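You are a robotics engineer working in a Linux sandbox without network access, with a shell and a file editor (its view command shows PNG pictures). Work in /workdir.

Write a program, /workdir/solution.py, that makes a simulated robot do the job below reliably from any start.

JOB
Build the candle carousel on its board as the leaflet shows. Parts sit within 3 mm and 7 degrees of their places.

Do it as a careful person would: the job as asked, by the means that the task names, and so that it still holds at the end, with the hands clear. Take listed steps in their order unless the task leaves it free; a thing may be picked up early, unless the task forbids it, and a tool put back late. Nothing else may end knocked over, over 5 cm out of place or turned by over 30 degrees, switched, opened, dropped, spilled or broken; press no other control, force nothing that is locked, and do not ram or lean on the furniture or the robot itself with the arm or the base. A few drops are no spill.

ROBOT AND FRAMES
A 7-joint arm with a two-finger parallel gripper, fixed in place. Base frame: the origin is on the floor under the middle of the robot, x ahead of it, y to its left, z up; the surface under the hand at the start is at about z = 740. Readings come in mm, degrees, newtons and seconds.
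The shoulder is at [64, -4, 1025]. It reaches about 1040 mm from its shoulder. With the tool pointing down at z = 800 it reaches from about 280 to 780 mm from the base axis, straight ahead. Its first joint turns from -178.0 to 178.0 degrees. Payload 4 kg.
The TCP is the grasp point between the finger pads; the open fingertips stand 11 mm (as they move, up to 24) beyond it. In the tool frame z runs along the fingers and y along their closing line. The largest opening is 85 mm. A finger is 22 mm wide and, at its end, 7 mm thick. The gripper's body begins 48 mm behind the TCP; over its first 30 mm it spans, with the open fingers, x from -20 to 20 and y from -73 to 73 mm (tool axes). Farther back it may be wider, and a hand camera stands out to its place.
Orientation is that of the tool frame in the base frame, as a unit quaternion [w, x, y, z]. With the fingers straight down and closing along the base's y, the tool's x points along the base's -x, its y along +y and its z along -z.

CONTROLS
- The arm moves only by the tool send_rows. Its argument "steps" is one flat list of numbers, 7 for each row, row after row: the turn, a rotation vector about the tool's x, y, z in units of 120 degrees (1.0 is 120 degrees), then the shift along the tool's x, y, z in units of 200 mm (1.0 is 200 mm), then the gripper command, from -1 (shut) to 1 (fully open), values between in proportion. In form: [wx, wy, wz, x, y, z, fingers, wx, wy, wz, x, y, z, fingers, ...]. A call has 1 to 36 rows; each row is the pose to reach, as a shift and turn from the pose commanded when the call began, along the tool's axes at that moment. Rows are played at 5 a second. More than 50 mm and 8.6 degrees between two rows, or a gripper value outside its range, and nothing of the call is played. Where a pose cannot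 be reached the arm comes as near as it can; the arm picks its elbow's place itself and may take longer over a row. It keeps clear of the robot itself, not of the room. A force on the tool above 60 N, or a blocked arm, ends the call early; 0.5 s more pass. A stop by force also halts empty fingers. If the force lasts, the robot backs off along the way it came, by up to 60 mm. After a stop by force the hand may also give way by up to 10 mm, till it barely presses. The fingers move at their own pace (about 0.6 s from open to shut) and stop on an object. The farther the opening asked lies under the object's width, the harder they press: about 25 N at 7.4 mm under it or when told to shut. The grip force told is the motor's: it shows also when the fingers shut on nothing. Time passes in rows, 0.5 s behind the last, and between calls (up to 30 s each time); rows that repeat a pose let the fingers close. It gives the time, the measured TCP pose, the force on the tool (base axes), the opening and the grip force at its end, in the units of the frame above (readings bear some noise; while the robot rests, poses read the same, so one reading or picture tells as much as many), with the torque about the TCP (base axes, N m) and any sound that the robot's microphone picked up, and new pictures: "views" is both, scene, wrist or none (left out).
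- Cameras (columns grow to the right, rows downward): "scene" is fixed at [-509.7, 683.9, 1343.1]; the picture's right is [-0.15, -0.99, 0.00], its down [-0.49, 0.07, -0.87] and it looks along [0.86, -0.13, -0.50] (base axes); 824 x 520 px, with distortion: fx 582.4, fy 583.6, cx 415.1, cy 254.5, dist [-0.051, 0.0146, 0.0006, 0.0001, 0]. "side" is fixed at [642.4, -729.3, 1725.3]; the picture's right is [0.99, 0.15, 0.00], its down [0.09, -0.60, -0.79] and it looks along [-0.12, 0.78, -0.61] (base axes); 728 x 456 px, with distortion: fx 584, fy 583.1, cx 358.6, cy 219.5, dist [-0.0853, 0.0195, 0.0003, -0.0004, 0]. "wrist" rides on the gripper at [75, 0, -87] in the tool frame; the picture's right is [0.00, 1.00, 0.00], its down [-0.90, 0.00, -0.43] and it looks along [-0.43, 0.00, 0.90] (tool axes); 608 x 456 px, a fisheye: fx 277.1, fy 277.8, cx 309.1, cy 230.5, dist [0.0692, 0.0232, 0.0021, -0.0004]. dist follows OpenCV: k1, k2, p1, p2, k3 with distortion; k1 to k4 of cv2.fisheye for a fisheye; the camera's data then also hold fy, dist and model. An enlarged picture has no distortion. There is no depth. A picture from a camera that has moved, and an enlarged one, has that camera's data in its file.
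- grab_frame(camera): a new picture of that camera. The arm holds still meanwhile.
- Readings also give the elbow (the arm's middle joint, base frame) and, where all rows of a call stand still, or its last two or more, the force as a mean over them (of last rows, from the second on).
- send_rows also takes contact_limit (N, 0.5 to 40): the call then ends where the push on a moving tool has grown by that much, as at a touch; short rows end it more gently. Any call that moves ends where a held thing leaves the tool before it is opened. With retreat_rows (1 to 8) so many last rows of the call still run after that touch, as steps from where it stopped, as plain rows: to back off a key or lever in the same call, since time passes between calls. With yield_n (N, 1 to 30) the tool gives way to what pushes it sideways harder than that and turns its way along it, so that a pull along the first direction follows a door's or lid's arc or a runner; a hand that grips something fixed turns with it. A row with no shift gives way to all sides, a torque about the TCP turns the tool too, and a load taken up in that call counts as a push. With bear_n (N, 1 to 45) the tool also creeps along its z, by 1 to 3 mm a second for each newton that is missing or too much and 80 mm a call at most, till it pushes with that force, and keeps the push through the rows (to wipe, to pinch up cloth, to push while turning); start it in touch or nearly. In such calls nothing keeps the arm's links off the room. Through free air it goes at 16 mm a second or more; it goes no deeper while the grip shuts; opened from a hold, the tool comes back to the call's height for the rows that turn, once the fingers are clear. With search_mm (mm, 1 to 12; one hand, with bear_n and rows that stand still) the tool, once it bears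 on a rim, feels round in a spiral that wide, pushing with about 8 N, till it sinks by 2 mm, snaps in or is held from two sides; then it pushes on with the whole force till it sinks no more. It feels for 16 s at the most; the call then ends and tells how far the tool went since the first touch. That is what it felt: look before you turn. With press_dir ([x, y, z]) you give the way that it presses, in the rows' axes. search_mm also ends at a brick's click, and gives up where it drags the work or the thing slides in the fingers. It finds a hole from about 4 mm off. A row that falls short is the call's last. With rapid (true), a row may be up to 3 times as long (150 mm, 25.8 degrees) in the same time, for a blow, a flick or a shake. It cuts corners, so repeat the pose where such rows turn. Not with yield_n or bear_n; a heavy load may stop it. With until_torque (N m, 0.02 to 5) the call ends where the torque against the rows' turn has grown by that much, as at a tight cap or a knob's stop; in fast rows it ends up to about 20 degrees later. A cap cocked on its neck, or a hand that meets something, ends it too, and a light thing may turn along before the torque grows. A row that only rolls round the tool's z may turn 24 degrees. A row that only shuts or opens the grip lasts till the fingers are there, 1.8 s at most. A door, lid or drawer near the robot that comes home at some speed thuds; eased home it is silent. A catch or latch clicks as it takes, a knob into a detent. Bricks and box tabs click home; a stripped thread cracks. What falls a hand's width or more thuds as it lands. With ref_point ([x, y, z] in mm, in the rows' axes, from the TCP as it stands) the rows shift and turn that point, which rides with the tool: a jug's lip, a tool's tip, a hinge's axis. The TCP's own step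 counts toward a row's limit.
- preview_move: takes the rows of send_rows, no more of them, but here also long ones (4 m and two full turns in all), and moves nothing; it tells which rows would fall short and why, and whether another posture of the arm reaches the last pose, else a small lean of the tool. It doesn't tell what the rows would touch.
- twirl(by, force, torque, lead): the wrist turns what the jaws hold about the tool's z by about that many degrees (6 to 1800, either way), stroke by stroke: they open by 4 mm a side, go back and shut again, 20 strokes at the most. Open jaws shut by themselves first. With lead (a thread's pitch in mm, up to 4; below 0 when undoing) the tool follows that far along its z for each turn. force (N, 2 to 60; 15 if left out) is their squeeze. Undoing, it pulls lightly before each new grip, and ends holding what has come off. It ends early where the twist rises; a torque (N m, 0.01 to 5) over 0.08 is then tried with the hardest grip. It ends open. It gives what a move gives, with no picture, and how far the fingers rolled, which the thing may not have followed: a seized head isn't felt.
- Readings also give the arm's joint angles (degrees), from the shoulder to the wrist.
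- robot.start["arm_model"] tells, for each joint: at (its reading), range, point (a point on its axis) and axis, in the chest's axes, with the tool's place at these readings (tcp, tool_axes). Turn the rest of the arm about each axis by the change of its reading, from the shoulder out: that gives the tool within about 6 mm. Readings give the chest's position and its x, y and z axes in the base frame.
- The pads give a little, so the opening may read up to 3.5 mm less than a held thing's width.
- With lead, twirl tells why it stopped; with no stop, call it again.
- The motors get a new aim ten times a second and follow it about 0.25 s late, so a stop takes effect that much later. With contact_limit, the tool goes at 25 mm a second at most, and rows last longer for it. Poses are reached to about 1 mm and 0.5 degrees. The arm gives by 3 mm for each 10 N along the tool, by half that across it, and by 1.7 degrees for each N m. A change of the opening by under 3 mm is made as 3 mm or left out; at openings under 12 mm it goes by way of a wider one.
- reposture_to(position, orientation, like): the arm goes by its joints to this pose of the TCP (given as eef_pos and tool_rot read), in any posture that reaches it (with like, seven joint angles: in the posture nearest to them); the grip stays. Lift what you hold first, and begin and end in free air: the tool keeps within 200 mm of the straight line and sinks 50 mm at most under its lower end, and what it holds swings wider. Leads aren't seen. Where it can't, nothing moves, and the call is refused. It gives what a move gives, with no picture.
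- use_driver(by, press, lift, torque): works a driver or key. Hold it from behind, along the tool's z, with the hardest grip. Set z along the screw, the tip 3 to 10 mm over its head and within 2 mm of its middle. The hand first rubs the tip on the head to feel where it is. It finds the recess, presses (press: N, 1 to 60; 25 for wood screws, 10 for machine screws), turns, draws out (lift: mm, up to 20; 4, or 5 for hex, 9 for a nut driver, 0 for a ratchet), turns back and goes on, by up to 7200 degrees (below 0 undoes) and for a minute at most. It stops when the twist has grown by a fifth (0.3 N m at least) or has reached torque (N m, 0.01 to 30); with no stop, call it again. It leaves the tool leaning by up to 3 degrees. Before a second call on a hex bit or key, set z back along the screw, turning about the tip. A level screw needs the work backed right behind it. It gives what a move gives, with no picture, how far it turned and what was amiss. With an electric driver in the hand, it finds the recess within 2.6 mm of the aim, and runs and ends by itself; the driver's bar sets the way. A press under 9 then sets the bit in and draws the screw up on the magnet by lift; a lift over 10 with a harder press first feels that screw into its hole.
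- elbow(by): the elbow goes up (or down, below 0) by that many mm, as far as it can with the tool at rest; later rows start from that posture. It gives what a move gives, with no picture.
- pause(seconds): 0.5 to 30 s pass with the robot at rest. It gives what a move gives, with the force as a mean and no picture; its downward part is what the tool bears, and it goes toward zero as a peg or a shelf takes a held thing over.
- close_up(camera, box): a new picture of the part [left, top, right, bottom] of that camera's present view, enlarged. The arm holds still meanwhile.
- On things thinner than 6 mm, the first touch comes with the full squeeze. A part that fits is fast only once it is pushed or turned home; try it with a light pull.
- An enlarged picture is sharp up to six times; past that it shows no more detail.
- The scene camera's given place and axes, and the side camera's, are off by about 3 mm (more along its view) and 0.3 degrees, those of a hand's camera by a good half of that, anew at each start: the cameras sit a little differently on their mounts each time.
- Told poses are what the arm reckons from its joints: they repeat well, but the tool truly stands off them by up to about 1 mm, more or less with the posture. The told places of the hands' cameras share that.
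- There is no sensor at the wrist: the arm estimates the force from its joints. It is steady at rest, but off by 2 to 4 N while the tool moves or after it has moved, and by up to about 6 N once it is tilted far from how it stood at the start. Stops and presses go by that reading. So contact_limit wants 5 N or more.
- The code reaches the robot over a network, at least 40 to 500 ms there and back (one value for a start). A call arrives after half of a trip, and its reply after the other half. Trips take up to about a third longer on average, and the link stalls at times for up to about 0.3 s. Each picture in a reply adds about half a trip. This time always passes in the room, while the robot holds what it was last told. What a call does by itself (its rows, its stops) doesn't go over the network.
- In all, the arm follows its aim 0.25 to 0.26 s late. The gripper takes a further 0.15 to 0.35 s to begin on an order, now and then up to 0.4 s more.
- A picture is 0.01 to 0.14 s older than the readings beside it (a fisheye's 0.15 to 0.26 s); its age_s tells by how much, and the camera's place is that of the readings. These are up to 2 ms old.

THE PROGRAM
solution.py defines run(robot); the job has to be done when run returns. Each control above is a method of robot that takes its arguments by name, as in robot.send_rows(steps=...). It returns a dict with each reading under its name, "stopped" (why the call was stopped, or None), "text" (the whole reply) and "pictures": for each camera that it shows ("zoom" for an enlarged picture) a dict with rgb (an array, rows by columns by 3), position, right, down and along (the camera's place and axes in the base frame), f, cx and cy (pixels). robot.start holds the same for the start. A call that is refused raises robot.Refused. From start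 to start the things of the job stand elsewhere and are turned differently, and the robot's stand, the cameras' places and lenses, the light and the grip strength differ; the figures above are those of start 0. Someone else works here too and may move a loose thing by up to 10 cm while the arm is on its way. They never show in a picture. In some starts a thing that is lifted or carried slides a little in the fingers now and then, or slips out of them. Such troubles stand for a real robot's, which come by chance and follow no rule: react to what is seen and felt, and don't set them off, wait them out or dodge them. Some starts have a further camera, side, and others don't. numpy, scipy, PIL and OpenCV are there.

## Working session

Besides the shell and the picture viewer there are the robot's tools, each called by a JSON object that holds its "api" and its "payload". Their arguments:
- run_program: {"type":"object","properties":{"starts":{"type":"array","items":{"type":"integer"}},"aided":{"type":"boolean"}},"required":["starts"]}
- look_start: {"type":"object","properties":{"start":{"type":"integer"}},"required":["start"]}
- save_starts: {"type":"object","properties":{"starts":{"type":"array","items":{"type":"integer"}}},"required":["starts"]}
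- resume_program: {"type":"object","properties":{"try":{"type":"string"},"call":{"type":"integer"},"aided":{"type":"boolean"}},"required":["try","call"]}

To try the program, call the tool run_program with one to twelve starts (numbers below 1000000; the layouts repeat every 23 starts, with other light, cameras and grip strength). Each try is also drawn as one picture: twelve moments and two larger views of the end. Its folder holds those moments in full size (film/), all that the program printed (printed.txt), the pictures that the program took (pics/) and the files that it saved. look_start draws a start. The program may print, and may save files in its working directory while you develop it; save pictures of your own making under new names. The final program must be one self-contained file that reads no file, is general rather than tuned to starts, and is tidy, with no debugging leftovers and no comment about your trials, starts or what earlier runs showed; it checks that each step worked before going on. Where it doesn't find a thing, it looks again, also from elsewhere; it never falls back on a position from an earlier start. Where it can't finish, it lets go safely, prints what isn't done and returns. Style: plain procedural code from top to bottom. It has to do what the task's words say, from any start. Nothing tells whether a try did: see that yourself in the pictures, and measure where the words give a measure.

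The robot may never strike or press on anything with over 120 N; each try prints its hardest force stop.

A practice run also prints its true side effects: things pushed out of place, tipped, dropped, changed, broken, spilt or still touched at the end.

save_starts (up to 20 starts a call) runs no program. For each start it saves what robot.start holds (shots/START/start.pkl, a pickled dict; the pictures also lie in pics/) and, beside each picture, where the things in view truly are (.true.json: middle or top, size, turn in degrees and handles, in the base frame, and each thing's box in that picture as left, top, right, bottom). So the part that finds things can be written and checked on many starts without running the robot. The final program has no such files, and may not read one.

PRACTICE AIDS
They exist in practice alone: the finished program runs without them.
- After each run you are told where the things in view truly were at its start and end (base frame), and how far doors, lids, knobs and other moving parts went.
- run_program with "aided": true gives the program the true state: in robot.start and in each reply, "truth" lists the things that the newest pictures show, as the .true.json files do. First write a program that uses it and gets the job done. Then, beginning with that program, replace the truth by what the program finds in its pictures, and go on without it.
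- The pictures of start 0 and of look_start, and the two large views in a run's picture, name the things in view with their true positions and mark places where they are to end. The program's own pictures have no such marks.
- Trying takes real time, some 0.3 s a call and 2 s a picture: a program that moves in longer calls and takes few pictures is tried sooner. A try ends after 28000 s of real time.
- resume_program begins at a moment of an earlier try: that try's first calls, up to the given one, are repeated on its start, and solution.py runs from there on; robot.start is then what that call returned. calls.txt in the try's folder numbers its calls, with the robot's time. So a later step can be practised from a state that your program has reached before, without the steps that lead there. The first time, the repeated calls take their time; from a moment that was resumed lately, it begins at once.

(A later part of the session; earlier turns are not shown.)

```bash
cd /workdir && cat src/d_vision.py
```

```text
# ---------------------------------------------------------------- pictures

def make_view(picture, tool, opening):
    R = Rotation.from_matrix(np.array([picture["right"], picture["down"], picture["along"]]).T).as_matrix()
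    rgb = np.ascontiguousarray(picture["rgb"])
    view = dict(told=pose(R, picture["position"]), tool=tool, opening=opening, levels=[rgb], maps={},
                f=np.array([picture["f"], picture.get("fy") or picture["f"]], float),
                centre=np.array([picture["cx"], picture["cy"]], float), size=np.array(rgb.shape[1::-1]),
                bend=picture["dist"] if picture.get("model") == "fisheye" else None)
    for _ in range(3):
        view["levels"].append(cv2.pyrDown(view["levels"][-1]))
    return view


def camera(view):
    return view["told"] @ S["mount"]


def project(view, points):
    Y = apply(inverse(camera(view)), points)
    if view["bend"] is None:
        return Y[..., :2] / np.maximum(Y[..., 2:], 1.0) * view["f"] + view["centre"]
    r = np.hypot(Y[..., 0], Y[..., 1]) + 1e-9
    a = np.minimum(np.arctan2(r, Y[..., 2]), 1.5)
    k1, k2, k3, k4 = view["bend"]
    b = a * a
    return Y[..., :2] * (a * (1 + b * (k1 + b * (k2 + b * (k3 + b * k4)))) / r)[..., None] * view["f"] + view["centre"]


def sight_lines(view, pixels):
    p = (np.asarray(pixels, float) - view["centre"]) / view["f"]
    if view["bend"] is None:
        return unit(np.c_[p, np.ones(len(p))]) @ camera(view)[:3, :3].T
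    grid = np.linspace(0, 1.5, 300)
    r = np.linalg.norm(p, axis=1)
    a = np.interp(r, grid * np.polyval([*view["bend"][::-1], 1], grid * grid), grid)
    return np.c_[unit(p) * np.sin(a)[:, None], np.cos(a)] @ camera(view)[:3, :3].T


def on_level(view, pixels, z):
    eye, rays = camera(view)[:3, 3], sight_lines(view, pixels)
    return eye + rays * ((z - eye[2]) / np.minimum(rays[:, 2], -0.05))[:, None]


def in_frame(view, pixels, margin=4):
    inside = ((pixels > margin) & (pixels < view["size"] - 1 - margin)).all(-1)
    if view["bend"] is not None:
        inside &= np.linalg.norm(pixels - view["centre"], axis=-1) < 315
    return inside


def behind_hand(view, points):
    if view["tool"] is None:
        return np.zeros(len(points), bool)
    boxes = hand_boxes(view["opening"])[:6] + [-1, 1, -1, 1, -1, 1]
    boxes = np.vstack([boxes, boxes * [1, 1, -1, -1, 1, 1]])
    back = inverse(view["tool"])
    eye = apply(back, camera(view)[:3, 3])
    rays = (apply(back, points) - eye)[:, None] + 1e-9
    a, b = (boxes[:, ::2] - eye) / rays, (boxes[:, 1::2] - eye) / rays
    enter, leave = np.minimum(a, b).max(2), np.maximum(a, b).min(2)
    return ((enter < leave) & (enter > 0) & (enter < 1)).any(1)


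def behind_things(view, points, things):
    hidden = np.zeros(len(points), bool)
    for thing in things:
        shape, back = thing["kind"]["shape"], inverse(thing["T"])
        eye = apply(back, camera(view)[:3, 3])
        rays = apply(back, points) - eye
        near = np.linalg.norm(np.cross(unit(rays), shape["middle"] - eye), axis=1) < shape["radius"]
        for solid in shape["solids"] if near.any() else []:
            hidden[near] |= ray_entry(solid, eye, rays[near]) < 1 - 2.0 / np.linalg.norm(rays[near], axis=1)
    return hidden


def in_sight(view, points, things=()):
    return in_frame(view, project(view, points)) & ~behind_hand(view, points) & ~behind_things(view, points, things)


def likeness(rgb, paint):
    """From 0 to 1, how well colours (rows x columns x 3) pass for a paint, or for one paint a row."""
    hsv = cv2.cvtColor(rgb.astype(np.float32) / S["grey"], cv2.COLOR_RGB2HSV)
    hue, saturation, value = wrap(hsv[..., 0] - 120) + 120, hsv[..., 1], hsv[..., 2]
    paint = np.reshape(paint, (-1, 1))
    low, high, fade, least, chroma = np.moveaxis(PAINTS[paint], -1, 0)
    like = (np.clip(np.minimum(hue - low, high - hue) / fade + 1, 0, 1)
            * np.clip((saturation / least - 0.6) / 0.4, 0, 1) * np.clip((saturation * value / chroma - 0.6) / 0.4, 0, 1))
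    like = np.where(paint == METAL, np.clip((0.35 - saturation) / 0.15, 0, 1), like)
    return np.where(paint == WHITE, np.clip((value * (1 - 1.5 * saturation) - 0.75) / 0.65, 0, 1), like)


def darkness(rgb):
    """1 where colours are too dark to tell their paint, 0 where they are not."""
    return np.clip((34 - rgb.max(-1)) / 14, 0, 1)


def paint_map(view, paint):
    if paint not in view["maps"]:
        like = likeness(cv2.GaussianBlur(view["levels"][0], (0, 0), 0.7), paint)
        view["maps"][paint] = cv2.GaussianBlur((255 * like).astype(np.uint8), (0, 0), 1.0)
    return view["maps"][paint]


def read_map(view, paint, pixels):
    p = np.clip(np.rint(pixels).astype(int), 0, view["size"] - 1)
    return paint_map(view, paint)[p[..., 1], p[..., 0]] / np.float32(255)


# ---------------------------------------------------------------- fitting a shape to pictures

def seen_outline(kind, T, view, things, most):
    rows = outline_points(kind["shape"], apply(inverse(T), camera(view)[:3, 3]), most)
    return rows[in_sight(view, apply(T, rows[:, :3]), things)] if len(rows) else rows


def find_edges(view, T, rows, reach):
    """Looks for the edge that belongs to each outline point, up to reach (mm) either side of it.
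    Gives the points, their outward directions, the edges' offsets in mm, a trust and mm per pixel."""
    X, N = apply(T, rows[:, :3]), rows[:, 3:6] @ T[:3, :3].T
    u = project(view, X)
    n = project(view, X + 0.02 * N) - u
    size = 0.02 / np.linalg.norm(n, axis=1)
    n = unit(n)
    span = max(reach / np.median(size), 2.5)
    level = int(np.clip(np.log2(span / 5), 0, 3))
    count = int(min(np.ceil(2 * span / 2 ** level), 40))
    t = 0.5 * np.arange(-count - 6, count + 7)
    rgb = np.zeros((len(u), len(t), 3), np.float32)
    for aside in (-1.2, 0, 1.2):
        P = ((u / 2 ** level + aside * n[:, ::-1] * [1, -1])[:, None] + n[:, None] * t[:, None]).astype(np.float32)
        rgb += cv2.remap(view["levels"][level], P[..., 0], P[..., 1], cv2.INTER_LINEAR, borderMode=cv2.BORDER_REPLICATE)
    rgb /= 3
    paint, inner = rows[:, 6].astype(int)[:, None], rows[:, 7:8]
    step = (rgb[:, 8:-4] - rgb[:, 4:-8]) / np.sqrt(rgb[:, 6:-6].mean(2, keepdims=True) + 40)
    rise = step.mean(2)
    strength = np.sqrt(rise ** 2 + 3 * step.var(2))
    like = ndimage.uniform_filter1d(likeness(rgb, paint), 3, axis=1)
    inside, outside = np.maximum(like, 0.7 * darkness(rgb))[:, 1:-11], like[:, 11:-1]
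    fitting = np.maximum(0.1 + 0.9 * inside, 0.25 * (paint == BROWN)) * (1 - 0.75 * outside * (1 - inner))
    fitting = np.where(paint == WHITE, np.where(inside > outside + 0.03, 1.0, 0.35), fitting)
    fitting = np.where(paint == METAL, 0.15, fitting)
    fitting = np.where(paint == HOLE, np.where(rise > 0, 0.8, 0.1), fitting)
    peak = (strength >= np.roll(strength, 1, 1)) & (strength >= np.roll(strength, -1, 1))
    peak[:, [0, -1]] = False
    t = t[6:-6]
    worth = peak * fitting * strength / (strength + 1.0)
    k = (worth * np.exp(-0.7 * (t / t[-1]) ** 2)).argmax(1).clip(1, len(t) - 2)
    i = np.arange(len(u))
    a, b, c = strength[i, k - 1], strength[i, k], strength[i, k + 1]
    offset = (t[k] + 0.5 * np.clip(0.5 * (a - c) / (a - 2 * b + c - 1e-9), -1, 1)) * 2 ** level * size
    return X, N, offset, worth[i, k] * in_frame(view, u), size


def solve_step(J, offsets, trust, scale, stiffness, pull):
    """Robust least squares: J x = offsets, with x drawn toward pull."""
    x = np.zeros(J.shape[1])
    for soft in (2.0, 1.4, 1.0, 1.0, 1.0):
        weight = trust / (1 + ((offsets - J @ x) / (soft * scale)) ** 2) ** 2
        x = np.linalg.solve(J.T @ (J * weight[:, None]) + np.diag(stiffness), J.T @ (weight * offsets) + stiffness * pull)
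    return x


def nudged(T, pivot, x):
    return shift(*(pivot + x[:3])) @ pose(spin(np.radians(x[3:6]))) @ shift(*-pivot) @ T


def fit(kind, T, views, things=(), reach=5.0, give=(6, 6, 6, 10, 10, 10), play=0.4, most=160, about=None):
    """Moves a pose until the part's outline lies on the edges in the views. give: how far the
    pose is free to move (mm, and degrees about the part's middle or the given point); play: how far
    each view's own place may be off. Gives the pose and the share of the outline that was found."""
    first, middle = T, kind["shape"]["middle"] if about is None else apply(inverse(T), about)
    stiffness = 1 / np.r_[give, np.full(3 * len(views), play), 0.1] ** 2
    drift, share = np.zeros((len(views), 3)), 0.0
    finest = min(np.linalg.norm(camera(v)[:3, 3] - apply(T, middle)) / v["f"][0] for v in views)
    last = min(reach, max(3 * finest, 0.6))
    for turn_number, r in enumerate(np.geomspace(reach, last, 6).tolist() + [last]):
        if turn_number % 2 == 0:
            outlines = [seen_outline(kind, T, v, things, most) for v in views]
        if sum(map(len, outlines)) < 12:
            return T, 0.0
        pivot, terms = apply(T, middle), []
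        for k, (view, rows) in enumerate(zip(views, outlines)):
            if len(rows):
                X, N, offset, trust, size = find_edges(view, moved(T, drift[k]), rows, r)
                J = np.zeros((len(X), len(stiffness)))
                J[:, :3], J[:, 3:6], J[:, 6 + 3 * k:9 + 3 * k] = N, np.radians(np.cross(X - pivot, N)), N
                J[:, -1] = rows[:, 6] != HOLE
                terms.append((J, offset, trust, size, rows[:, 6], rows[:, 7], np.full(len(X), 400 / len(X))))
        J, offset, trust, size, paint, inner, cap = map(np.concatenate, zip(*terms))
        scale = np.maximum(0.35 * r, np.hypot(size, 0.15))
        pull = np.r_[apply(first, middle) - pivot, np.degrees(rotvec(first[:3, :3] @ T[:3, :3].T)), -drift.ravel(), 0]
        x = solve_step(J, offset, trust * (1 - 0.5 * inner) * np.minimum(scale ** -2, cap), scale, stiffness, pull)
        T, drift = nudged(T, pivot, x), drift + x[6:-1].reshape(-1, 3)
        found = (np.abs(offset - J @ x) < np.hypot(1.2 * size, 0.25)) * np.clip(trust / 0.3, 0, 1)
        counts = np.where(paint == METAL, 0.1, 1 - inner)
        share = found @ counts / (counts.sum() + 4)
    return T, share


def filled(kind, T, views, things=(), unseen=1.0):
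    """The share of the part's own paint that shows where it should; unseen where the views don't tell."""
    skin = kind["shape"]["skin"]
    skin = skin[skin[:, 6] == kind["paint"]]
    skin = skin[::len(skin) // 150 + 1]
    X, total, area = apply(T, skin[:, :3]), 3.0 * unseen, 3.0
    for view in views:
        facing = np.einsum("ij,ij->i", skin[:, 3:6] @ T[:3, :3].T, unit(camera(view)[:3, 3] - X))
        facing = facing * (facing > 0.3) * in_sight(view, X, things)
        pixels = np.clip(project(view, X).round().astype(int), 0, view["size"] - 1)
        rgb = view["levels"][0][pixels[None, :, 1], pixels[None, :, 0]].astype(np.float32)
        facing = facing * (1 - 0.85 * darkness(rgb)[0])
        if kind["paint"] == WHITE and view["bend"] is None:
            rgb = rgb * np.clip(255 / np.percentile(view["levels"][3].min(2) + 1.0, 97), 1, 1.6)
        total += facing @ np.minimum(1.4 * likeness(rgb, kind["paint"])[0], 1)
        area += facing.sum()
    return total / area


def turned_to_marks(kind, T, views, things=()):
    """The turn about its own axis at which a part's holes lie on the darkest spots."""
    edges = kind["shape"]["edges"]
    rims = edges[(edges[:, 12] == HOLE) & (edges[:, 6:9] @ T[2, :3] > 0.5)]
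    if not len(rims):
        return T
    inside, outside = rims[:, :3] - 1.5 * rims[:, 9:12], rims[:, :3] + 2.5 * rims[:, 9:12]
    angles = np.arange(-180 / kind["count"], 180 / kind["count"], 3 if kind["round"] else 45)
    turns, scores = [T @ turn("z", a) for a in angles], -np.abs(angles) / 100
    for view in views:
        light = np.log(view["levels"][0].max(2) + 20.0)
        points = np.array([[apply(A, ring) for ring in (inside, outside)] for A in turns])
        seen = in_sight(view, points.reshape(-1, 3), things).reshape(len(turns), 2, -1).all(1)
        p = np.clip(project(view, points).round().astype(int), 0, view["size"] - 1)
        values = light[p[..., 1], p[..., 0]]
        scores += (np.clip(values[:, 1] - values[:, 0], -0.6, 0.6) * seen).sum(1)
    return turns[scores.argmax()]


# ---------------------------------------------------------------- searching pictures for parts

def template(kind, eye):
    """Outline points in the part's own paint and their outward directions, roughly as seen from eye."""
    key = tuple(np.rint(unit(eye - kind["shape"]["middle"]) * 4).astype(int))
    if key not in kind["outlines"]:
        rows = outline_points(kind["shape"], kind["shape"]["middle"] + 280 * unit(np.add(key, 0.01)), 120)
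        rows = rows[(rows[:, 6] == kind["paint"]) & (rows[:, 7] == 0)]
        if len(rows) < 12:
            rows = np.c_[np.tile(kind["shape"]["middle"], (12, 1)), np.zeros((12, 5))]
        kind["outlines"][key] = rows[np.linspace(0, len(rows), 48, endpoint=False).astype(int), :6]
    return kind["outlines"][key]


def either_side(view, kind, poses, rows):
    """Pixels just inside and just outside the outline, for many poses at once."""
    X = rows[..., :3] @ poses[:, :3, :3].transpose(0, 2, 1) + poses[:, None, :3, 3]
    u = project(view, X)
    n = unit(project(view, X + rows[..., 3:6] @ poses[:, :3, :3].transpose(0, 2, 1)) - u)
    return u - 2.2 * n, u + 3.0 * n


def contrast(kind, inside, outside):
    gain = 5 if kind["paint"] == WHITE else 1.5
    return np.clip(gain * (inside - outside), -0.3, 1) * np.minimum(2 * inside, 1) * 0.75 + 0.25 * inside


def search_turns(kind, any_way):
    """Ways in which a loose part commonly lies, or may lie at all, about a point in its paint,
    with that point's height over the support."""
    shape = kind["shape"]
    skin = shape["skin"][shape["skin"][:, 6] == kind["paint"], :3]
    anchor = np.array([60, 0, 6]) if kind["name"] == "vane" else skin.mean(0)
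    turns, heights = [], []
    for rest in kind["rests"]:
        if not any_way and min(angle(rest[2, :3], up) for up in kind["ups"]) > 15:
            continue
        span = np.linalg.norm(apply(rest, shape["corners"] - anchor)[:, :2], axis=1).max()
        if kind["round"] and abs(rest[2, 2]) > 0.99:
            leans = [(0, 0)] + [(a, yaw) for a in (18, 36) for yaw in range(0, 360, 40) if shape["radius"] < 55]
            ways = [turn("z", yaw) @ turn("y", a) @ rest for a, yaw in leans]
        else:
            whole = {"base": 45, "beam": 180}.get(kind["name"], 360)
            ways = [turn("z", yaw) @ rest for yaw in np.arange(0, whole, min(230 / span, 20))]
        turns += [T @ shift(*-anchor) for T in ways]
        heights += [-apply(rest, shape["corners"] - anchor)[:, 2].min()] * len(ways)
    return np.array(turns), np.array(heights)


def sightings(kind, view, allowed, level, any_way):
    """Rough poses, each with a score, of what looks like the part in one view.
    allowed tells which points of the plane z = level are to be searched."""
    if any_way not in kind["turns"]:
        kind["turns"][any_way] = search_turns(kind, any_way)
    turns, heights = kind["turns"][any_way]
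    like, eye = paint_map(view, kind["paint"]), camera(view)[:3, 3]
    flat = np.pad(like, 400).ravel()
    spacing = 4 if kind["paint"] == WHITE else 3
    pixels = np.argwhere(like[::spacing, ::spacing] > 130)[:, ::-1] * spacing
    points = on_level(view, pixels, level + 10)
    pixels = pixels[allowed(points) & in_sight(view, points)] if len(pixels) else pixels
    tiles = pixels // 36 @ [1, 100]
    found = []
    for tile in np.unique(tiles):
        seeds = pixels[tiles == tile]
        if len(seeds) < 3:
            continue
        middle = seeds.mean(0, keepdims=True)
        poses = turns.copy()
        poses[:, :3, 3] += on_level(view, middle, level + heights)
        eyes = np.einsum("kji,kj->ki", poses[:, :3, :3], eye - poses[:, :3, 3])
        rows = np.array([template(kind, e) for e in eyes])
        inside, outside = (np.rint(np.clip(p - middle, -399, 399)).astype(np.int32) @ np.int32([1, like.shape[1] + 800])
                           for p in either_side(view, kind, poses, rows))
        at = ((seeds + 400) @ [1, like.shape[1] + 800]).astype(np.int32)
        rough = flat[at[:, None, None] + inside[:, ::4]].sum(2, np.int16)
        rough -= flat[at[:, None, None] + outside[:, ::4]].sum(2, np.int16) // 2
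        i, k = np.unravel_index(np.argsort(-rough, axis=None)[:500], rough.shape)
        scores = contrast(kind, flat[at[i, None] + inside[k]] / 255, flat[at[i, None] + outside[k]] / 255).mean(1)
        for best in np.argsort(-scores)[:40:4]:
            if scores[best] > 0.4:
                place = on_level(view, seeds[i[best], None], level + heights[k[best]])[0]
                found.append((scores[best], moved(turns[k[best]], place), view))
    return found


def settle(kind, T, views, things, along):
    """Random search near a rough pose for the best contrast in all views; along is the line of
    sight on which it was found."""
    chance = np.random.default_rng(1)
    middle, best = kind["shape"]["middle"], 0.0
    for spread in (1.0, 0.6, 0.35):
        poses = np.repeat(T[None], 200, 0)
        pivot = apply(T, middle)
        R = Rotation.from_rotvec(chance.normal(size=(200, 3)) * spread * [0.16, 0.16, 0.05]).as_matrix()
        by = (chance.normal(size=(200, 3)) * 1.5 + chance.normal(size=(200, 1)) * 10 * along) * spread
        R[:20] = np.eye(3)
        by[:20] = np.linspace(-27, 30, 20)[:, None] * along * spread
        poses[:, :3, :3] = R @ T[:3, :3]
        poses[:, :3, 3] = pivot + by - poses[:, :3, :3] @ middle
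        total, count = np.zeros(200), 8
        for view in views:
            rows = template(kind, apply(inverse(T), camera(view)[:3, 3]))
            rows = rows[in_sight(view, apply(T, rows[:, :3]), things)]
            inside, outside = (read_map(view, kind["paint"], p) for p in either_side(view, kind, poses, rows))
            total, count = total + contrast(kind, inside, outside).sum(1), count + len(rows)
        T, best = poses[total.argmax()], total.max() / count
    return T, best


def middle_of(thing):
    return apply(thing["T"], thing["kind"]["shape"]["middle"])


def gap(kind, A, B):
    """How far the part's body lies apart in two poses, whichever way round a round part is."""
    shape = kind["shape"]
    if kind["round"]:
        ends = shape["middle"] + np.outer([-1, 1], UP) * shape["radius"] * 0.8
        return np.linalg.norm(apply(A, ends) - apply(B, ends), axis=1).max()
    corners = shape["corners"][::4]
    return min(np.linalg.norm(apply(A, corners) - apply(B @ twin, corners), axis=1).max() for twin in kind["twins"])


def doubles(thing, other, views):
    """Whether a part lies in another one, or shows in the very same place in all the views."""
    skin, shape = thing["kind"]["shape"]["skin"], other["kind"]["shape"]
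    X = apply(thing["T"], skin[::len(skin) // 100 + 1, :3])
    points = apply(inverse(other["T"]), X)
    if np.linalg.norm(points - shape["middle"], axis=1).min() > shape["radius"] + 30:
        return False
    if np.mean(np.min([depth_outside(s, points) for s in shape["solids"]], axis=0) < 2.0) > 0.35:
        return True
    return thing["kind"]["paint"] == other["kind"]["paint"] and all(
        behind_things(v, X + 60 * unit(X - camera(v)[:3, 3]), [other]).mean() > 0.7 for v in views)


def best_views(views, point, count=3):
    near = [v for v in views if in_sight(v, point[None])[0] and unit(camera(v)[:3, 3] - point)[2] > 0.55]
    return sorted(near, key=lambda v: np.linalg.norm(camera(v)[:3, 3] - point))[:count]


def judged(kind, T, views, things, reach=5.0):
    """A part fitted from a rough pose, with its score."""
    T, share = fit(kind, T, views, things, reach, most=90)
    if kind["count"] > 2 and share > 0.3:
        T, share = fit(kind, turned_to_marks(kind, T, views, things), views, things, 3.0, most=90)
    return dict(kind=kind, T=T, score=share * min(filled(kind, T, views, things) / 0.8, 1), seat=None, tries=0)


def detect(kind, views, things, allowed, level, floor, guesses=(), any_way=False):
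    """All that passes for the part in the views and is none of the known things, best first.
    level: about how high its support lies. floor: gives the height of the ground under points."""
    rough = []
    for view in views:
        def its_own(points, view=view):
            distances = [np.linalg.norm(points - camera(v)[:3, 3], axis=1) + 999 * ~in_sight(v, points) for v in views]
            mine = np.linalg.norm(points - camera(view)[:3, 3], axis=1)
            unknown = ~behind_things(view, points - 30 * unit(camera(view)[:3, 3] - points),
                                     [t for t in things if t["kind"]["paint"] == kind["paint"]])
            return allowed(points) & unknown & (mine < 1.08 * np.min(distances, axis=0))
        rough += sightings(kind, view, its_own, level, any_way)
    rough = [(2.0, T, None) for T in guesses] + sorted(rough, key=lambda r: -r[0])
    tried, found = [], []
    for score, T, view in rough:
        middle = apply(T, kind["shape"]["middle"])
        near = best_views(views, middle)
        crowd = [t for t in found if np.linalg.norm(middle_of(t) - middle) < 25]
        if (not near or len(tried) > 70 + len(guesses) or len(crowd) > 3 or any(t["score"] > 0.9 for t in crowd)
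                or any(gap(kind, T, other) < 9 for other in tried)):
            continue
        tried.append(T)
        if view is not None:
            T, score = settle(kind, T, near, things, unit(camera(view)[:3, 3] - middle))
        if score > 0.42:
            found.append(judged(kind, T, near, things))
        log("   try", kind["name"], middle.round(), round(score, 2), round(found[-1]["score"], 2) if score > 0.42 else "")  # DBG
    kept = []
    for thing in sorted(found, key=lambda t: -t["score"]):
        near, points = best_views(views, middle_of(thing)), apply(thing["T"], kind["cloud"])
        if (thing["score"] > 0.4 and (points[:, 2] - floor(points)).min() > -14
                and not any(doubles(thing, other, near) for other in kept + list(things))):
            kept.append(thing)
    return kept


def calibrate(base, views):
    """Fits the base's pose and the hand camera's true place on its mount together, from views of
    the base with the hand turned in different ways. Gives the share of the outline that fits."""
    stiffness = 1 / np.r_[9, 9, 9, 0.05, 0.05, 3, 1.5, 1.5, 1.5, 0.2, 0.2, 0.2, np.full(3 * len(views), 0.35)] ** 2
    drift = np.zeros((len(views), 3))
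    for reach in (7, 5, 4, 3, 2, 1.4, 1, 0.8, 0.8):
        T, terms = base["T"], []
        for k, view in enumerate(views):
            X, N, offset, trust, size = find_edges(view, moved(T, drift[k]), seen_outline(base["kind"], T, view, (), 400), reach)
            sideways = N @ camera(view)[:3, :3]
            J = np.zeros((len(X), len(stiffness)))
            J[:, :3], J[:, 3:6], J[:, 12 + 3 * k:15 + 3 * k] = N, np.radians(np.cross(X - T[:3, 3], N)), N
            J[:, 6:9], J[:, 9:12] = -sideways, -np.radians(np.cross(apply(inverse(camera(view)), X), sideways))
            terms.append((J, offset, trust, size))
        J, offset, trust, size = map(np.concatenate, zip(*terms))
        scale = np.maximum(0.35 * reach, np.hypot(size, 0.15))
        pull = -np.r_[0, 0, 0, np.degrees(rotvec(swing(UP, T[:3, 2])))[:2], 0, S["mount"][:3, 3],
                      np.degrees(rotvec(S["mount"][:3, :3])), drift.ravel()]
        x = solve_step(J, offset, 0.3 * trust / scale ** 2, scale, stiffness, pull)
        base["T"], drift = nudged(T, T[:3, 3], x), drift + x[12:].reshape(-1, 3)
        S["mount"] = S["mount"] @ pose(spin(np.radians(x[9:12])), x[6:9])
    return np.mean(np.abs(offset - J @ x) < 0.5)
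```

{"api": "run_program", "payload": {"starts": [0,1,2,3,4,6,8,9]}}

```text
start 0: the program ran to its end; ended at 1903 s after 792 calls; force stops 0; side effects: none; picture: runs/012_start0/film.png
truly, at the start (base frame, mm): carousel tealight middle [20.0, 592.0, 755.0], turned 35.0 degrees; carousel tealight middle [119.0, 520.0, 761.0], turned -148.0 degrees; carousel tealight middle [178.0, 492.0, 761.0], turned 131.0 degrees; carousel tealight middle [240.0, 417.0, 761.0], turned -67.0 degrees; carousel post middle [622.0, 396.0, 832.0], turned -45.0 degrees; carousel post middle [668.0, 350.0, 832.0], turned -45.0 degrees; carousel turntable middle [556.0, 130.0, 776.0], turned -70.0 degrees; little tree middle [749.0, 109.0, 751.0], turned 78.0 degrees; little tree middle [692.0, 484.0, 752.0], turned 138.0 degrees; little tree middle [675.0, 265.0, 770.0], turned -5.0 degrees; carousel beam middle [498.0, 251.0, 757.0], turned 45.0 degrees; carousel spindle middle [761.0, 321.0, 757.0], turned -158.0 degrees; carousel hub middle [295.0, 526.0, 778.0], turned 110.0 degrees; carousel vane middle [229.0, 740.0, 754.0], turned -18.0 degrees; carousel vane middle [168.0, 624.0, 763.0], turned 152.0 degrees; carousel vane middle [293.0, 680.0, 768.0], turned 45.0 degrees
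truly, at the end (base frame, mm): carousel tealight middle [420.0, 363.0, 773.0], turned 11.0 degrees; carousel tealight middle [349.0, 435.0, 773.0], turned -138.0 degrees; carousel tealight middle [421.0, 505.0, 773.0], turned 149.0 degrees; carousel tealight middle [490.0, 434.0, 773.0], turned -38.0 degrees; carousel post middle [467.0, 388.0, 828.0], turned 105.0 degrees; carousel post middle [374.0, 482.0, 828.0], turned 60.0 degrees; carousel turntable middle [420.0, 435.0, 782.0], turned -44.0 degrees; little tree middle [399.0, 412.0, 813.0], turned 9.0 degrees; little tree middle [450.0, 427.0, 813.0], turned -147.0 degrees; little tree middle [411.0, 465.0, 813.0], turned 153.0 degrees; carousel beam middle [421.0, 434.0, 890.0], turned 135.0 degrees; carousel spindle middle [421.0, 434.0, 875.0], turned 46.0 degrees; carousel hub middle [421.0, 433.0, 962.0], turned 75.0 degrees; carousel vane middle [403.0, 366.0, 951.0], turned -105.0 degrees; carousel vane middle [439.0, 499.0, 952.0], turned 75.0 degrees; carousel vane middle [355.0, 415.0, 952.0], turned -165.0 degrees
At 1190 s: the vane is not where it was seen.
At 1429 s: the vane does not go into its seat.
At 1676 s: the vane is not where it was seen.
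The carousel is built.

start 1: the program ran to its end; ended at 1374 s after 542 calls; force stops 0; side effects: none; picture: runs/012_start1/film.png
truly, at the start (base frame, mm): carousel tealight middle [75.0, 448.0, 761.0], turned 62.0 degrees; carousel tealight middle [153.0, 505.0, 761.0], turned 92.0 degrees; carousel tealight middle [177.0, 291.0, 757.0], turned 8.0 degrees; carousel tealight middle [281.0, 238.0, 761.0], turned 120.0 degrees; carousel post middle [587.0, 290.0, 832.0], turned -45.0 degrees; carousel post middle [633.0, 244.0, 832.0], turned -45.0 degrees; carousel turntable middle [473.0, 32.0, 775.0], turned -118.0 degrees; little tree middle [686.0, 370.0, 752.0], turned 125.0 degrees; little tree middle [640.0, 147.0, 789.0], turned 55.0 degrees; little tree middle [625.0, 88.0, 789.0], turned -149.0 degrees; carousel beam middle [463.0, 145.0, 757.0], turned 45.0 degrees; carousel spindle middle [745.0, 325.0, 752.0], turned 129.0 degrees; carousel hub middle [252.0, 419.0, 778.0], turned -35.0 degrees; carousel vane middle [193.0, 639.0, 768.0], turned 45.0 degrees; carousel vane middle [225.0, 606.0, 768.0], turned 45.0 degrees; carousel vane middle [258.0, 573.0, 768.0], turned 45.0 degrees
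truly, at the end (base frame, mm): carousel tealight middle [385.0, 258.0, 773.0], turned 67.0 degrees; carousel tealight middle [314.0, 328.0, 773.0], turned 11.0 degrees; carousel tealight middle [384.0, 399.0, 773.0], turned -63.0 degrees; carousel tealight middle [455.0, 329.0, 773.0], turned 75.0 degrees; carousel post middle [432.0, 284.0, 828.0], turned -39.0 degrees; carousel post middle [339.0, 377.0, 828.0], turned 17.0 degrees; carousel turntable middle [385.0, 328.0, 782.0], turned -40.0 degrees; little tree middle [415.0, 323.0, 813.0], turned -123.0 degrees; little tree middle [374.0, 358.0, 813.0], turned 127.0 degrees; little tree middle [365.0, 305.0, 813.0], turned -110.0 degrees; carousel beam middle [387.0, 332.0, 891.0], turned 135.0 degrees; carousel spindle middle [386.0, 332.0, 875.0], turned 60.0 degrees; carousel hub middle [388.0, 336.0, 962.0], turned 3.0 degrees; carousel vane middle [193.0, 638.0, 768.0], turned 45.0 degrees; carousel vane middle [225.0, 606.0, 768.0], turned 45.0 degrees; carousel vane middle [258.0, 573.0, 768.0], turned 45.0 degrees
At 118 s: the tealight has slipped out of the fingers.
At 162 s: the tealight has slipped out of the fingers.
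At 749 s: the beam is not seen where it was.
At 757 s: the beam is not where it was seen.
At 885 s: the spindle has slipped out of the fingers.
At 1207 s: the vane does not sit right.
At 1300 s: no grip to set the turntable straight.
At 1338 s: no grip to set the turntable straight.
Not done: vane, vane, vane, vane

start 2: the program ran to its end; ended at 1071 s after 486 calls; force stops 0; side effects: none; picture: runs/012_start2/film.png
truly, at the start (base frame, mm): carousel tealight middle [280.0, 483.0, 756.0], turned 61.0 degrees; carousel tealight middle [635.0, 423.0, 755.0], turned 9.0 degrees; carousel tealight middle [309.0, 274.0, 761.0], turned 105.0 degrees; carousel tealight middle [307.0, 154.0, 761.0], turned -88.0 degrees; carousel post middle [570.0, -60.0, 832.0], turned -90.0 degrees; carousel post middle [570.0, -125.0, 832.0], turned -90.0 degrees; carousel turntable middle [431.0, -248.0, 776.0], turned -89.0 degrees; little tree middle [649.0, -210.0, 777.0], turned 118.0 degrees; little tree middle [338.0, -331.0, 751.0], turned -156.0 degrees; little tree middle [308.0, -197.0, 789.0], turned 86.0 degrees; carousel beam middle [343.0, -78.0, 757.0], turned -170.0 degrees; carousel spindle middle [522.0, -234.0, 769.0], turned 62.0 degrees; carousel hub middle [406.0, 266.0, 778.0], turned -153.0 degrees; carousel vane middle [538.0, 465.0, 768.0], turned 0.0 degrees; carousel vane middle [538.0, 419.0, 768.0], turned 0.0 degrees; carousel vane middle [433.0, 467.0, 755.0], turned 80.0 degrees
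truly, at the end (base frame, mm): carousel tealight middle [405.0, 60.0, 773.0], turned -33.0 degrees; carousel tealight middle [405.0, 159.0, 773.0], turned -126.0 degrees; carousel tealight middle [505.0, 160.0, 773.0], turned 104.0 degrees; carousel tealight middle [505.0, 60.0, 773.0], turned -110.0 degrees; carousel post middle [455.0, 44.0, 828.0], turned -87.0 degrees; carousel post middle [455.0, 176.0, 828.0], turned -49.0 degrees; carousel turntable middle [455.0, 110.0, 782.0], turned -90.0 degrees; little tree middle [424.0, 109.0, 813.0], turned 156.0 degrees; little tree middle [471.0, 83.0, 813.0], turned -90.0 degrees; little tree middle [471.0, 137.0, 813.0], turned 168.0 degrees; carousel beam middle [455.0, 110.0, 890.0], turned -90.0 degrees; carousel spindle middle [455.0, 109.0, 875.0], turned 19.0 degrees; carousel hub middle [455.0, 110.0, 962.0], turned -150.0 degrees; carousel vane middle [396.0, 75.0, 952.0], turned -150.0 degrees; carousel vane middle [396.0, 144.0, 952.0], turned 150.0 degrees; carousel vane middle [515.0, 144.0, 952.0], turned 30.0 degrees
The carousel is built.

start 3: the program ran to its end; ended at 1196 s after 584 calls; force stops 0; side effects: none; picture: runs/012_start3/film.png
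truly, at the start (base frame, mm): carousel tealight middle [357.0, 313.0, 761.0], turned 90.0 degrees; carousel tealight middle [279.0, 317.0, 756.0], turned -36.0 degrees; carousel tealight middle [280.0, 126.0, 757.0], turned 145.0 degrees; carousel tealight middle [279.0, -13.0, 756.0], turned -80.0 degrees; carousel post middle [570.0, -210.0, 832.0], turned -94.0 degrees; carousel post middle [570.0, -275.0, 832.0], turned -90.0 degrees; carousel turntable middle [367.0, -401.0, 776.0], turned 165.0 degrees; little tree middle [522.0, -407.0, 789.0], turned -99.0 degrees; little tree middle [535.0, -303.0, 773.0], turned 68.0 degrees; little tree middle [509.0, -281.0, 769.0], turned -28.0 degrees; carousel beam middle [363.0, -243.0, 757.0], turned 24.0 degrees; carousel spindle middle [585.0, -237.0, 784.0], turned -79.0 degrees; carousel hub middle [425.0, 160.0, 778.0], turned -90.0 degrees; carousel vane middle [538.0, 315.0, 768.0], turned 0.0 degrees; carousel vane middle [538.0, 269.0, 768.0], turned 0.0 degrees; carousel vane middle [430.0, 267.0, 763.0], turned 93.0 degrees
truly, at the end (base frame, mm): carousel tealight middle [405.0, 9.0, 773.0], turned 2.0 degrees; carousel tealight middle [405.0, -91.0, 773.0], turned 125.0 degrees; carousel tealight middle [505.0, -91.0, 773.0], turned 119.0 degrees; carousel tealight middle [505.0, 9.0, 773.0], turned 5.0 degrees; carousel post middle [455.0, -108.0, 828.0], turned -96.0 degrees; carousel post middle [455.0, 24.0, 828.0], turned -62.0 degrees; carousel turntable middle [455.0, -41.0, 782.0], turned -87.0 degrees; little tree middle [472.0, -67.0, 813.0], turned -75.0 degrees; little tree middle [469.0, -14.0, 813.0], turned -35.0 degrees; little tree middle [424.0, -43.0, 813.0], turned 49.0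 degrees; carousel beam middle [455.0, -42.0, 890.0], turned -90.0 degrees; carousel spindle middle [455.0, -42.0, 875.0], turned 19.0 degrees; carousel hub middle [454.0, -42.0, 962.0], turned -90.0 degrees; carousel vane middle [395.0, -77.0, 951.0], turned -150.0 degrees; carousel vane middle [394.0, -8.0, 951.0], turned 150.0 degrees; carousel vane middle [514.0, -7.0, 952.0], turned 30.0 degrees
At 259 s: the tealight has slipped out of the fingers.
The carousel is built.

start 4: the program ran to its end; ended at 1224 s after 559 calls; force stops 0; side effects: none; picture: runs/012_start4/film.png
truly, at the start (base frame, mm): carousel tealight middle [136.0, 476.0, 758.0], turned -94.0 degrees; carousel tealight middle [91.0, 537.0, 761.0], turned -47.0 degrees; carousel tealight middle [268.0, 341.0, 757.0], turned -53.0 degrees; carousel tealight middle [338.0, 331.0, 761.0], turned -35.0 degrees; carousel post middle [657.0, 361.0, 832.0], turned -45.0 degrees; carousel post middle [703.0, 315.0, 832.0], turned -45.0 degrees; carousel turntable middle [612.0, 79.0, 776.0], turned 88.0 degrees; little tree middle [775.0, 64.0, 752.0], turned -142.0 degrees; little tree middle [530.0, 139.0, 789.0], turned -44.0 degrees; little tree middle [637.0, 209.0, 789.0], turned 133.0 degrees; carousel beam middle [485.0, 202.0, 757.0], turned -160.0 degrees; carousel spindle middle [809.0, 269.0, 757.0], turned -168.0 degrees; carousel hub middle [330.0, 483.0, 778.0], turned 77.0 degrees; carousel vane middle [216.0, 569.0, 763.0], turned -107.0 degrees; carousel vane middle [296.0, 677.0, 768.0], turned 45.0 degrees; carousel vane middle [328.0, 644.0, 768.0], turned 45.0 degrees
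truly, at the end (base frame, mm): carousel tealight middle [386.0, 400.0, 773.0], turned -160.0 degrees; carousel tealight middle [456.0, 329.0, 773.0], turned -37.0 degrees; carousel tealight middle [456.0, 471.0, 773.0], turned 5.0 degrees; carousel tealight middle [527.0, 401.0, 773.0], turned -79.0 degrees; carousel post middle [503.0, 353.0, 828.0], turned 166.0 degrees; carousel post middle [410.0, 447.0, 828.0], turned 64.0 degrees; carousel turntable middle [456.0, 400.0, 782.0], turned 75.0 degrees; little tree middle [486.0, 392.0, 813.0], turned 23.0 degrees; little tree middle [434.0, 378.0, 813.0], turned 3.0 degrees; little tree middle [448.0, 430.0, 813.0], turned -157.0 degrees; carousel beam middle [456.0, 401.0, 890.0], turned -45.0 degrees; carousel spindle middle [456.0, 401.0, 875.0], turned -164.0 degrees; carousel hub middle [457.0, 401.0, 962.0], turned 75.0 degrees; carousel vane middle [475.0, 468.0, 951.0], turned 75.0 degrees; carousel vane middle [438.0, 335.0, 952.0], turned -105.0 degrees; carousel vane middle [390.0, 384.0, 952.0], turned -165.0 degrees
At 106 s: the tealight has slipped out of the fingers.
At 184 s: the tealight sits badly in the fingers.
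The carousel is built.

start 6: the program ran to its end; ended at 2002 s after 789 calls; force stops 0; side effects: carousel vane0 on the floor; picture: runs/012_start6/film.png
truly, at the start (base frame, mm): carousel tealight middle [57.0, 571.0, 761.0], turned 4.0 degrees; carousel tealight middle [-28.0, 490.0, 755.0], turned -172.0 degrees; carousel tealight middle [159.0, 335.0, 761.0], turned 64.0 degrees; carousel tealight middle [235.0, 276.0, 761.0], turned 43.0 degrees; carousel post middle [551.0, 325.0, 832.0], turned -45.0 degrees; carousel post middle [597.0, 280.0, 832.0], turned -45.0 degrees; carousel turntable middle [462.0, 31.0, 775.0], turned -102.0 degrees; little tree middle [575.0, 388.0, 777.0], turned -72.0 degrees; little tree middle [630.0, 0.0, 751.0], turned -131.0 degrees; little tree middle [657.0, 152.0, 789.0], turned 15.0 degrees; carousel beam middle [428.0, 180.0, 757.0], turned 45.0 degrees; carousel spindle middle [499.0, 286.0, 769.0], turned -171.0 degrees; carousel hub middle [197.0, 477.0, 778.0], turned 67.0 degrees; carousel vane middle [157.0, 674.0, 768.0], turned 45.0 degrees; carousel vane middle [190.0, 641.0, 768.0], turned 45.0 degrees; carousel vane middle [86.0, 485.0, 763.0], turned -127.0 degrees
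truly, at the end (base frame, mm): carousel tealight middle [279.0, 365.0, 773.0], turned -25.0 degrees; carousel tealight middle [350.0, 294.0, 773.0], turned 115.0 degrees; carousel tealight middle [350.0, 435.0, 773.0], turned 78.0 degrees; carousel tealight middle [420.0, 364.0, 773.0], turned 34.0 degrees; carousel post middle [398.0, 319.0, 828.0], turned -36.0 degrees; carousel post middle [304.0, 413.0, 828.0], turned -14.0 degrees; carousel turntable middle [350.0, 364.0, 782.0], turned -46.0 degrees; little tree middle [342.0, 394.0, 813.0], turned -32.0 degrees; little tree middle [380.0, 356.0, 813.0], turned 44.0 degrees; little tree middle [328.0, 342.0, 813.0], turned 40.0 degrees; carousel beam middle [352.0, 368.0, 891.0], turned 135.0 degrees; carousel spindle middle [352.0, 368.0, 875.0], turned 78.0 degrees; carousel hub middle [354.0, 372.0, 962.0], turned 75.0 degrees; carousel vane middle [256.0, 39.0, 10.0], turned -50.0 degrees; carousel vane middle [372.0, 438.0, 948.0], turned 75.0 degrees; carousel vane middle [287.0, 354.0, 954.0], turned -165.0 degrees
At 1003 s: the vane does not sit right.
At 1528 s: the vane is not where it was seen.
At 1553 s: the vane is not where it was seen.
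At 1638 s: the vane is not where it was seen.
At 1746 s: the vane is not where it was seen.
At 1783 s: the vane is not where it was seen.
At 1891 s: the vane is not where it was seen.
At 1990 s: the vane is not where it was seen.
Not done: vane

start 8: the program ran to its end; ended at 1358 s after 572 calls; force stops 0; side effects: none; picture: runs/012_start8/film.png
truly, at the start (base frame, mm): carousel tealight middle [153.0, 582.0, 761.0], turned 165.0 degrees; carousel tealight middle [69.0, 587.0, 761.0], turned 140.0 degrees; carousel tealight middle [114.0, 421.0, 756.0], turned -30.0 degrees; carousel tealight middle [214.0, 352.0, 761.0], turned -53.0 degrees; carousel post middle [587.0, 361.0, 832.0], turned -45.0 degrees; carousel post middle [633.0, 315.0, 832.0], turned -45.0 degrees; carousel turntable middle [589.0, 112.0, 776.0], turned 103.0 degrees; little tree middle [657.0, 389.0, 777.0], turned 71.0 degrees; little tree middle [515.0, 255.0, 789.0], turned -98.0 degrees; little tree middle [598.0, 294.0, 789.0], turned -31.0 degrees; carousel beam middle [393.0, 201.0, 757.0], turned -37.0 degrees; carousel spindle middle [738.0, 357.0, 757.0], turned 90.0 degrees; carousel hub middle [256.0, 470.0, 778.0], turned -133.0 degrees; carousel vane middle [-9.0, 539.0, 746.0], turned -76.0 degrees; carousel vane middle [225.0, 677.0, 768.0], turned 45.0 degrees; carousel vane middle [258.0, 644.0, 768.0], turned 45.0 degrees
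truly, at the end (base frame, mm): carousel tealight middle [313.0, 399.0, 773.0], turned 179.0 degrees; carousel tealight middle [385.0, 328.0, 773.0], turned 136.0 degrees; carousel tealight middle [383.0, 470.0, 773.0], turned -44.0 degrees; carousel tealight middle [455.0, 400.0, 773.0], turned -34.0 degrees; carousel post middle [431.0, 353.0, 828.0], turned -39.0 degrees; carousel post middle [338.0, 447.0, 828.0], turned -11.0 degrees; carousel turntable middle [384.0, 400.0, 782.0], turned 77.0 degrees; little tree middle [363.0, 377.0, 813.0], turned 81.0 degrees; little tree middle [414.0, 393.0, 813.0], turned -120.0 degrees; little tree middle [375.0, 430.0, 813.0], turned 139.0 degrees; carousel beam middle [384.0, 400.0, 890.0], turned 135.0 degrees; carousel spindle middle [384.0, 399.0, 875.0], turned 127.0 degrees; carousel hub middle [384.0, 399.0, 962.0], turned -46.0 degrees; carousel vane middle [365.0, 333.0, 951.0], turned -106.0 degrees; carousel vane middle [403.0, 465.0, 952.0], turned 74.0 degrees; carousel vane middle [317.0, 383.0, 951.0], turned -166.0 degrees
At 113 s: the tealight is not seen where it was.
At 127 s: the tealight is not where it was seen.
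At 933 s: the hub does not go into its seat.
The carousel is built.

start 9: the program ran to its end; ended at 1259 s after 534 calls; force stops 0; side effects: none; picture: runs/012_start9/film.png
truly, at the start (base frame, mm): carousel tealight middle [52.0, 555.0, 756.0], turned -15.0 degrees; carousel tealight middle [125.0, 530.0, 761.0], turned -156.0 degrees; carousel tealight middle [190.0, 487.0, 761.0], turned 164.0 degrees; carousel tealight middle [258.0, 393.0, 761.0], turned -58.0 degrees; carousel post middle [622.0, 396.0, 832.0], turned -45.0 degrees; carousel post middle [668.0, 350.0, 832.0], turned -45.0 degrees; carousel turntable middle [609.0, 91.0, 775.0], turned 119.0 degrees; little tree middle [525.0, 140.0, 789.0], turned 47.0 degrees; little tree middle [595.0, 251.0, 789.0], turned -92.0 degrees; little tree middle [739.0, 379.0, 777.0], turned -89.0 degrees; carousel beam middle [450.0, 252.0, 757.0], turned 24.0 degrees; carousel spindle middle [705.0, 221.0, 764.0], turned -51.0 degrees; carousel hub middle [272.0, 538.0, 778.0], turned -78.0 degrees; carousel vane middle [228.0, 745.0, 768.0], turned 45.0 degrees; carousel vane middle [261.0, 712.0, 768.0], turned 45.0 degrees; carousel vane middle [293.0, 680.0, 768.0], turned 45.0 degrees
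truly, at the end (base frame, mm): carousel tealight middle [420.0, 363.0, 773.0], turned -117.0 degrees; carousel tealight middle [348.0, 434.0, 773.0], turned -160.0 degrees; carousel tealight middle [419.0, 504.0, 773.0], turned -171.0 degrees; carousel tealight middle [490.0, 433.0, 773.0], turned -34.0 degrees; carousel post middle [466.0, 387.0, 828.0], turned 29.0 degrees; carousel post middle [372.0, 480.0, 828.0], turned -178.0 degrees; carousel turntable middle [419.0, 433.0, 782.0], turned 76.0 degrees; little tree middle [411.0, 463.0, 813.0], turned 127.0 degrees; little tree middle [449.0, 426.0, 813.0], turned -117.0 degrees; little tree middle [397.0, 411.0, 813.0], turned -111.0 degrees; carousel beam middle [419.0, 433.0, 890.0], turned 135.0 degrees; carousel spindle middle [419.0, 433.0, 875.0], turned 115.0 degrees; carousel hub middle [418.0, 432.0, 962.0], turned -104.0 degrees; carousel vane middle [225.0, 742.0, 768.0], turned 45.0 degrees; carousel vane middle [258.0, 710.0, 768.0], turned 45.0 degrees; carousel vane middle [280.0, 645.0, 765.0], turned 62.0 degrees
At 163 s: the tealight has slipped out of the fingers.
At 253 s: the tealight has slipped out of the fingers.
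At 673 s: the beam has slipped out of the fingers.
At 886 s: the vane has slipped out of the fingers.
At 999 s: something lies where the vane was to be laid.
At 1016 s: something lies where the vane was to be laid.
At 1022 s: the vane has slipped out of the fingers.
At 1255 s: the vane has slipped out of the fingers.
Not done: vane, vane, vane, vane
```

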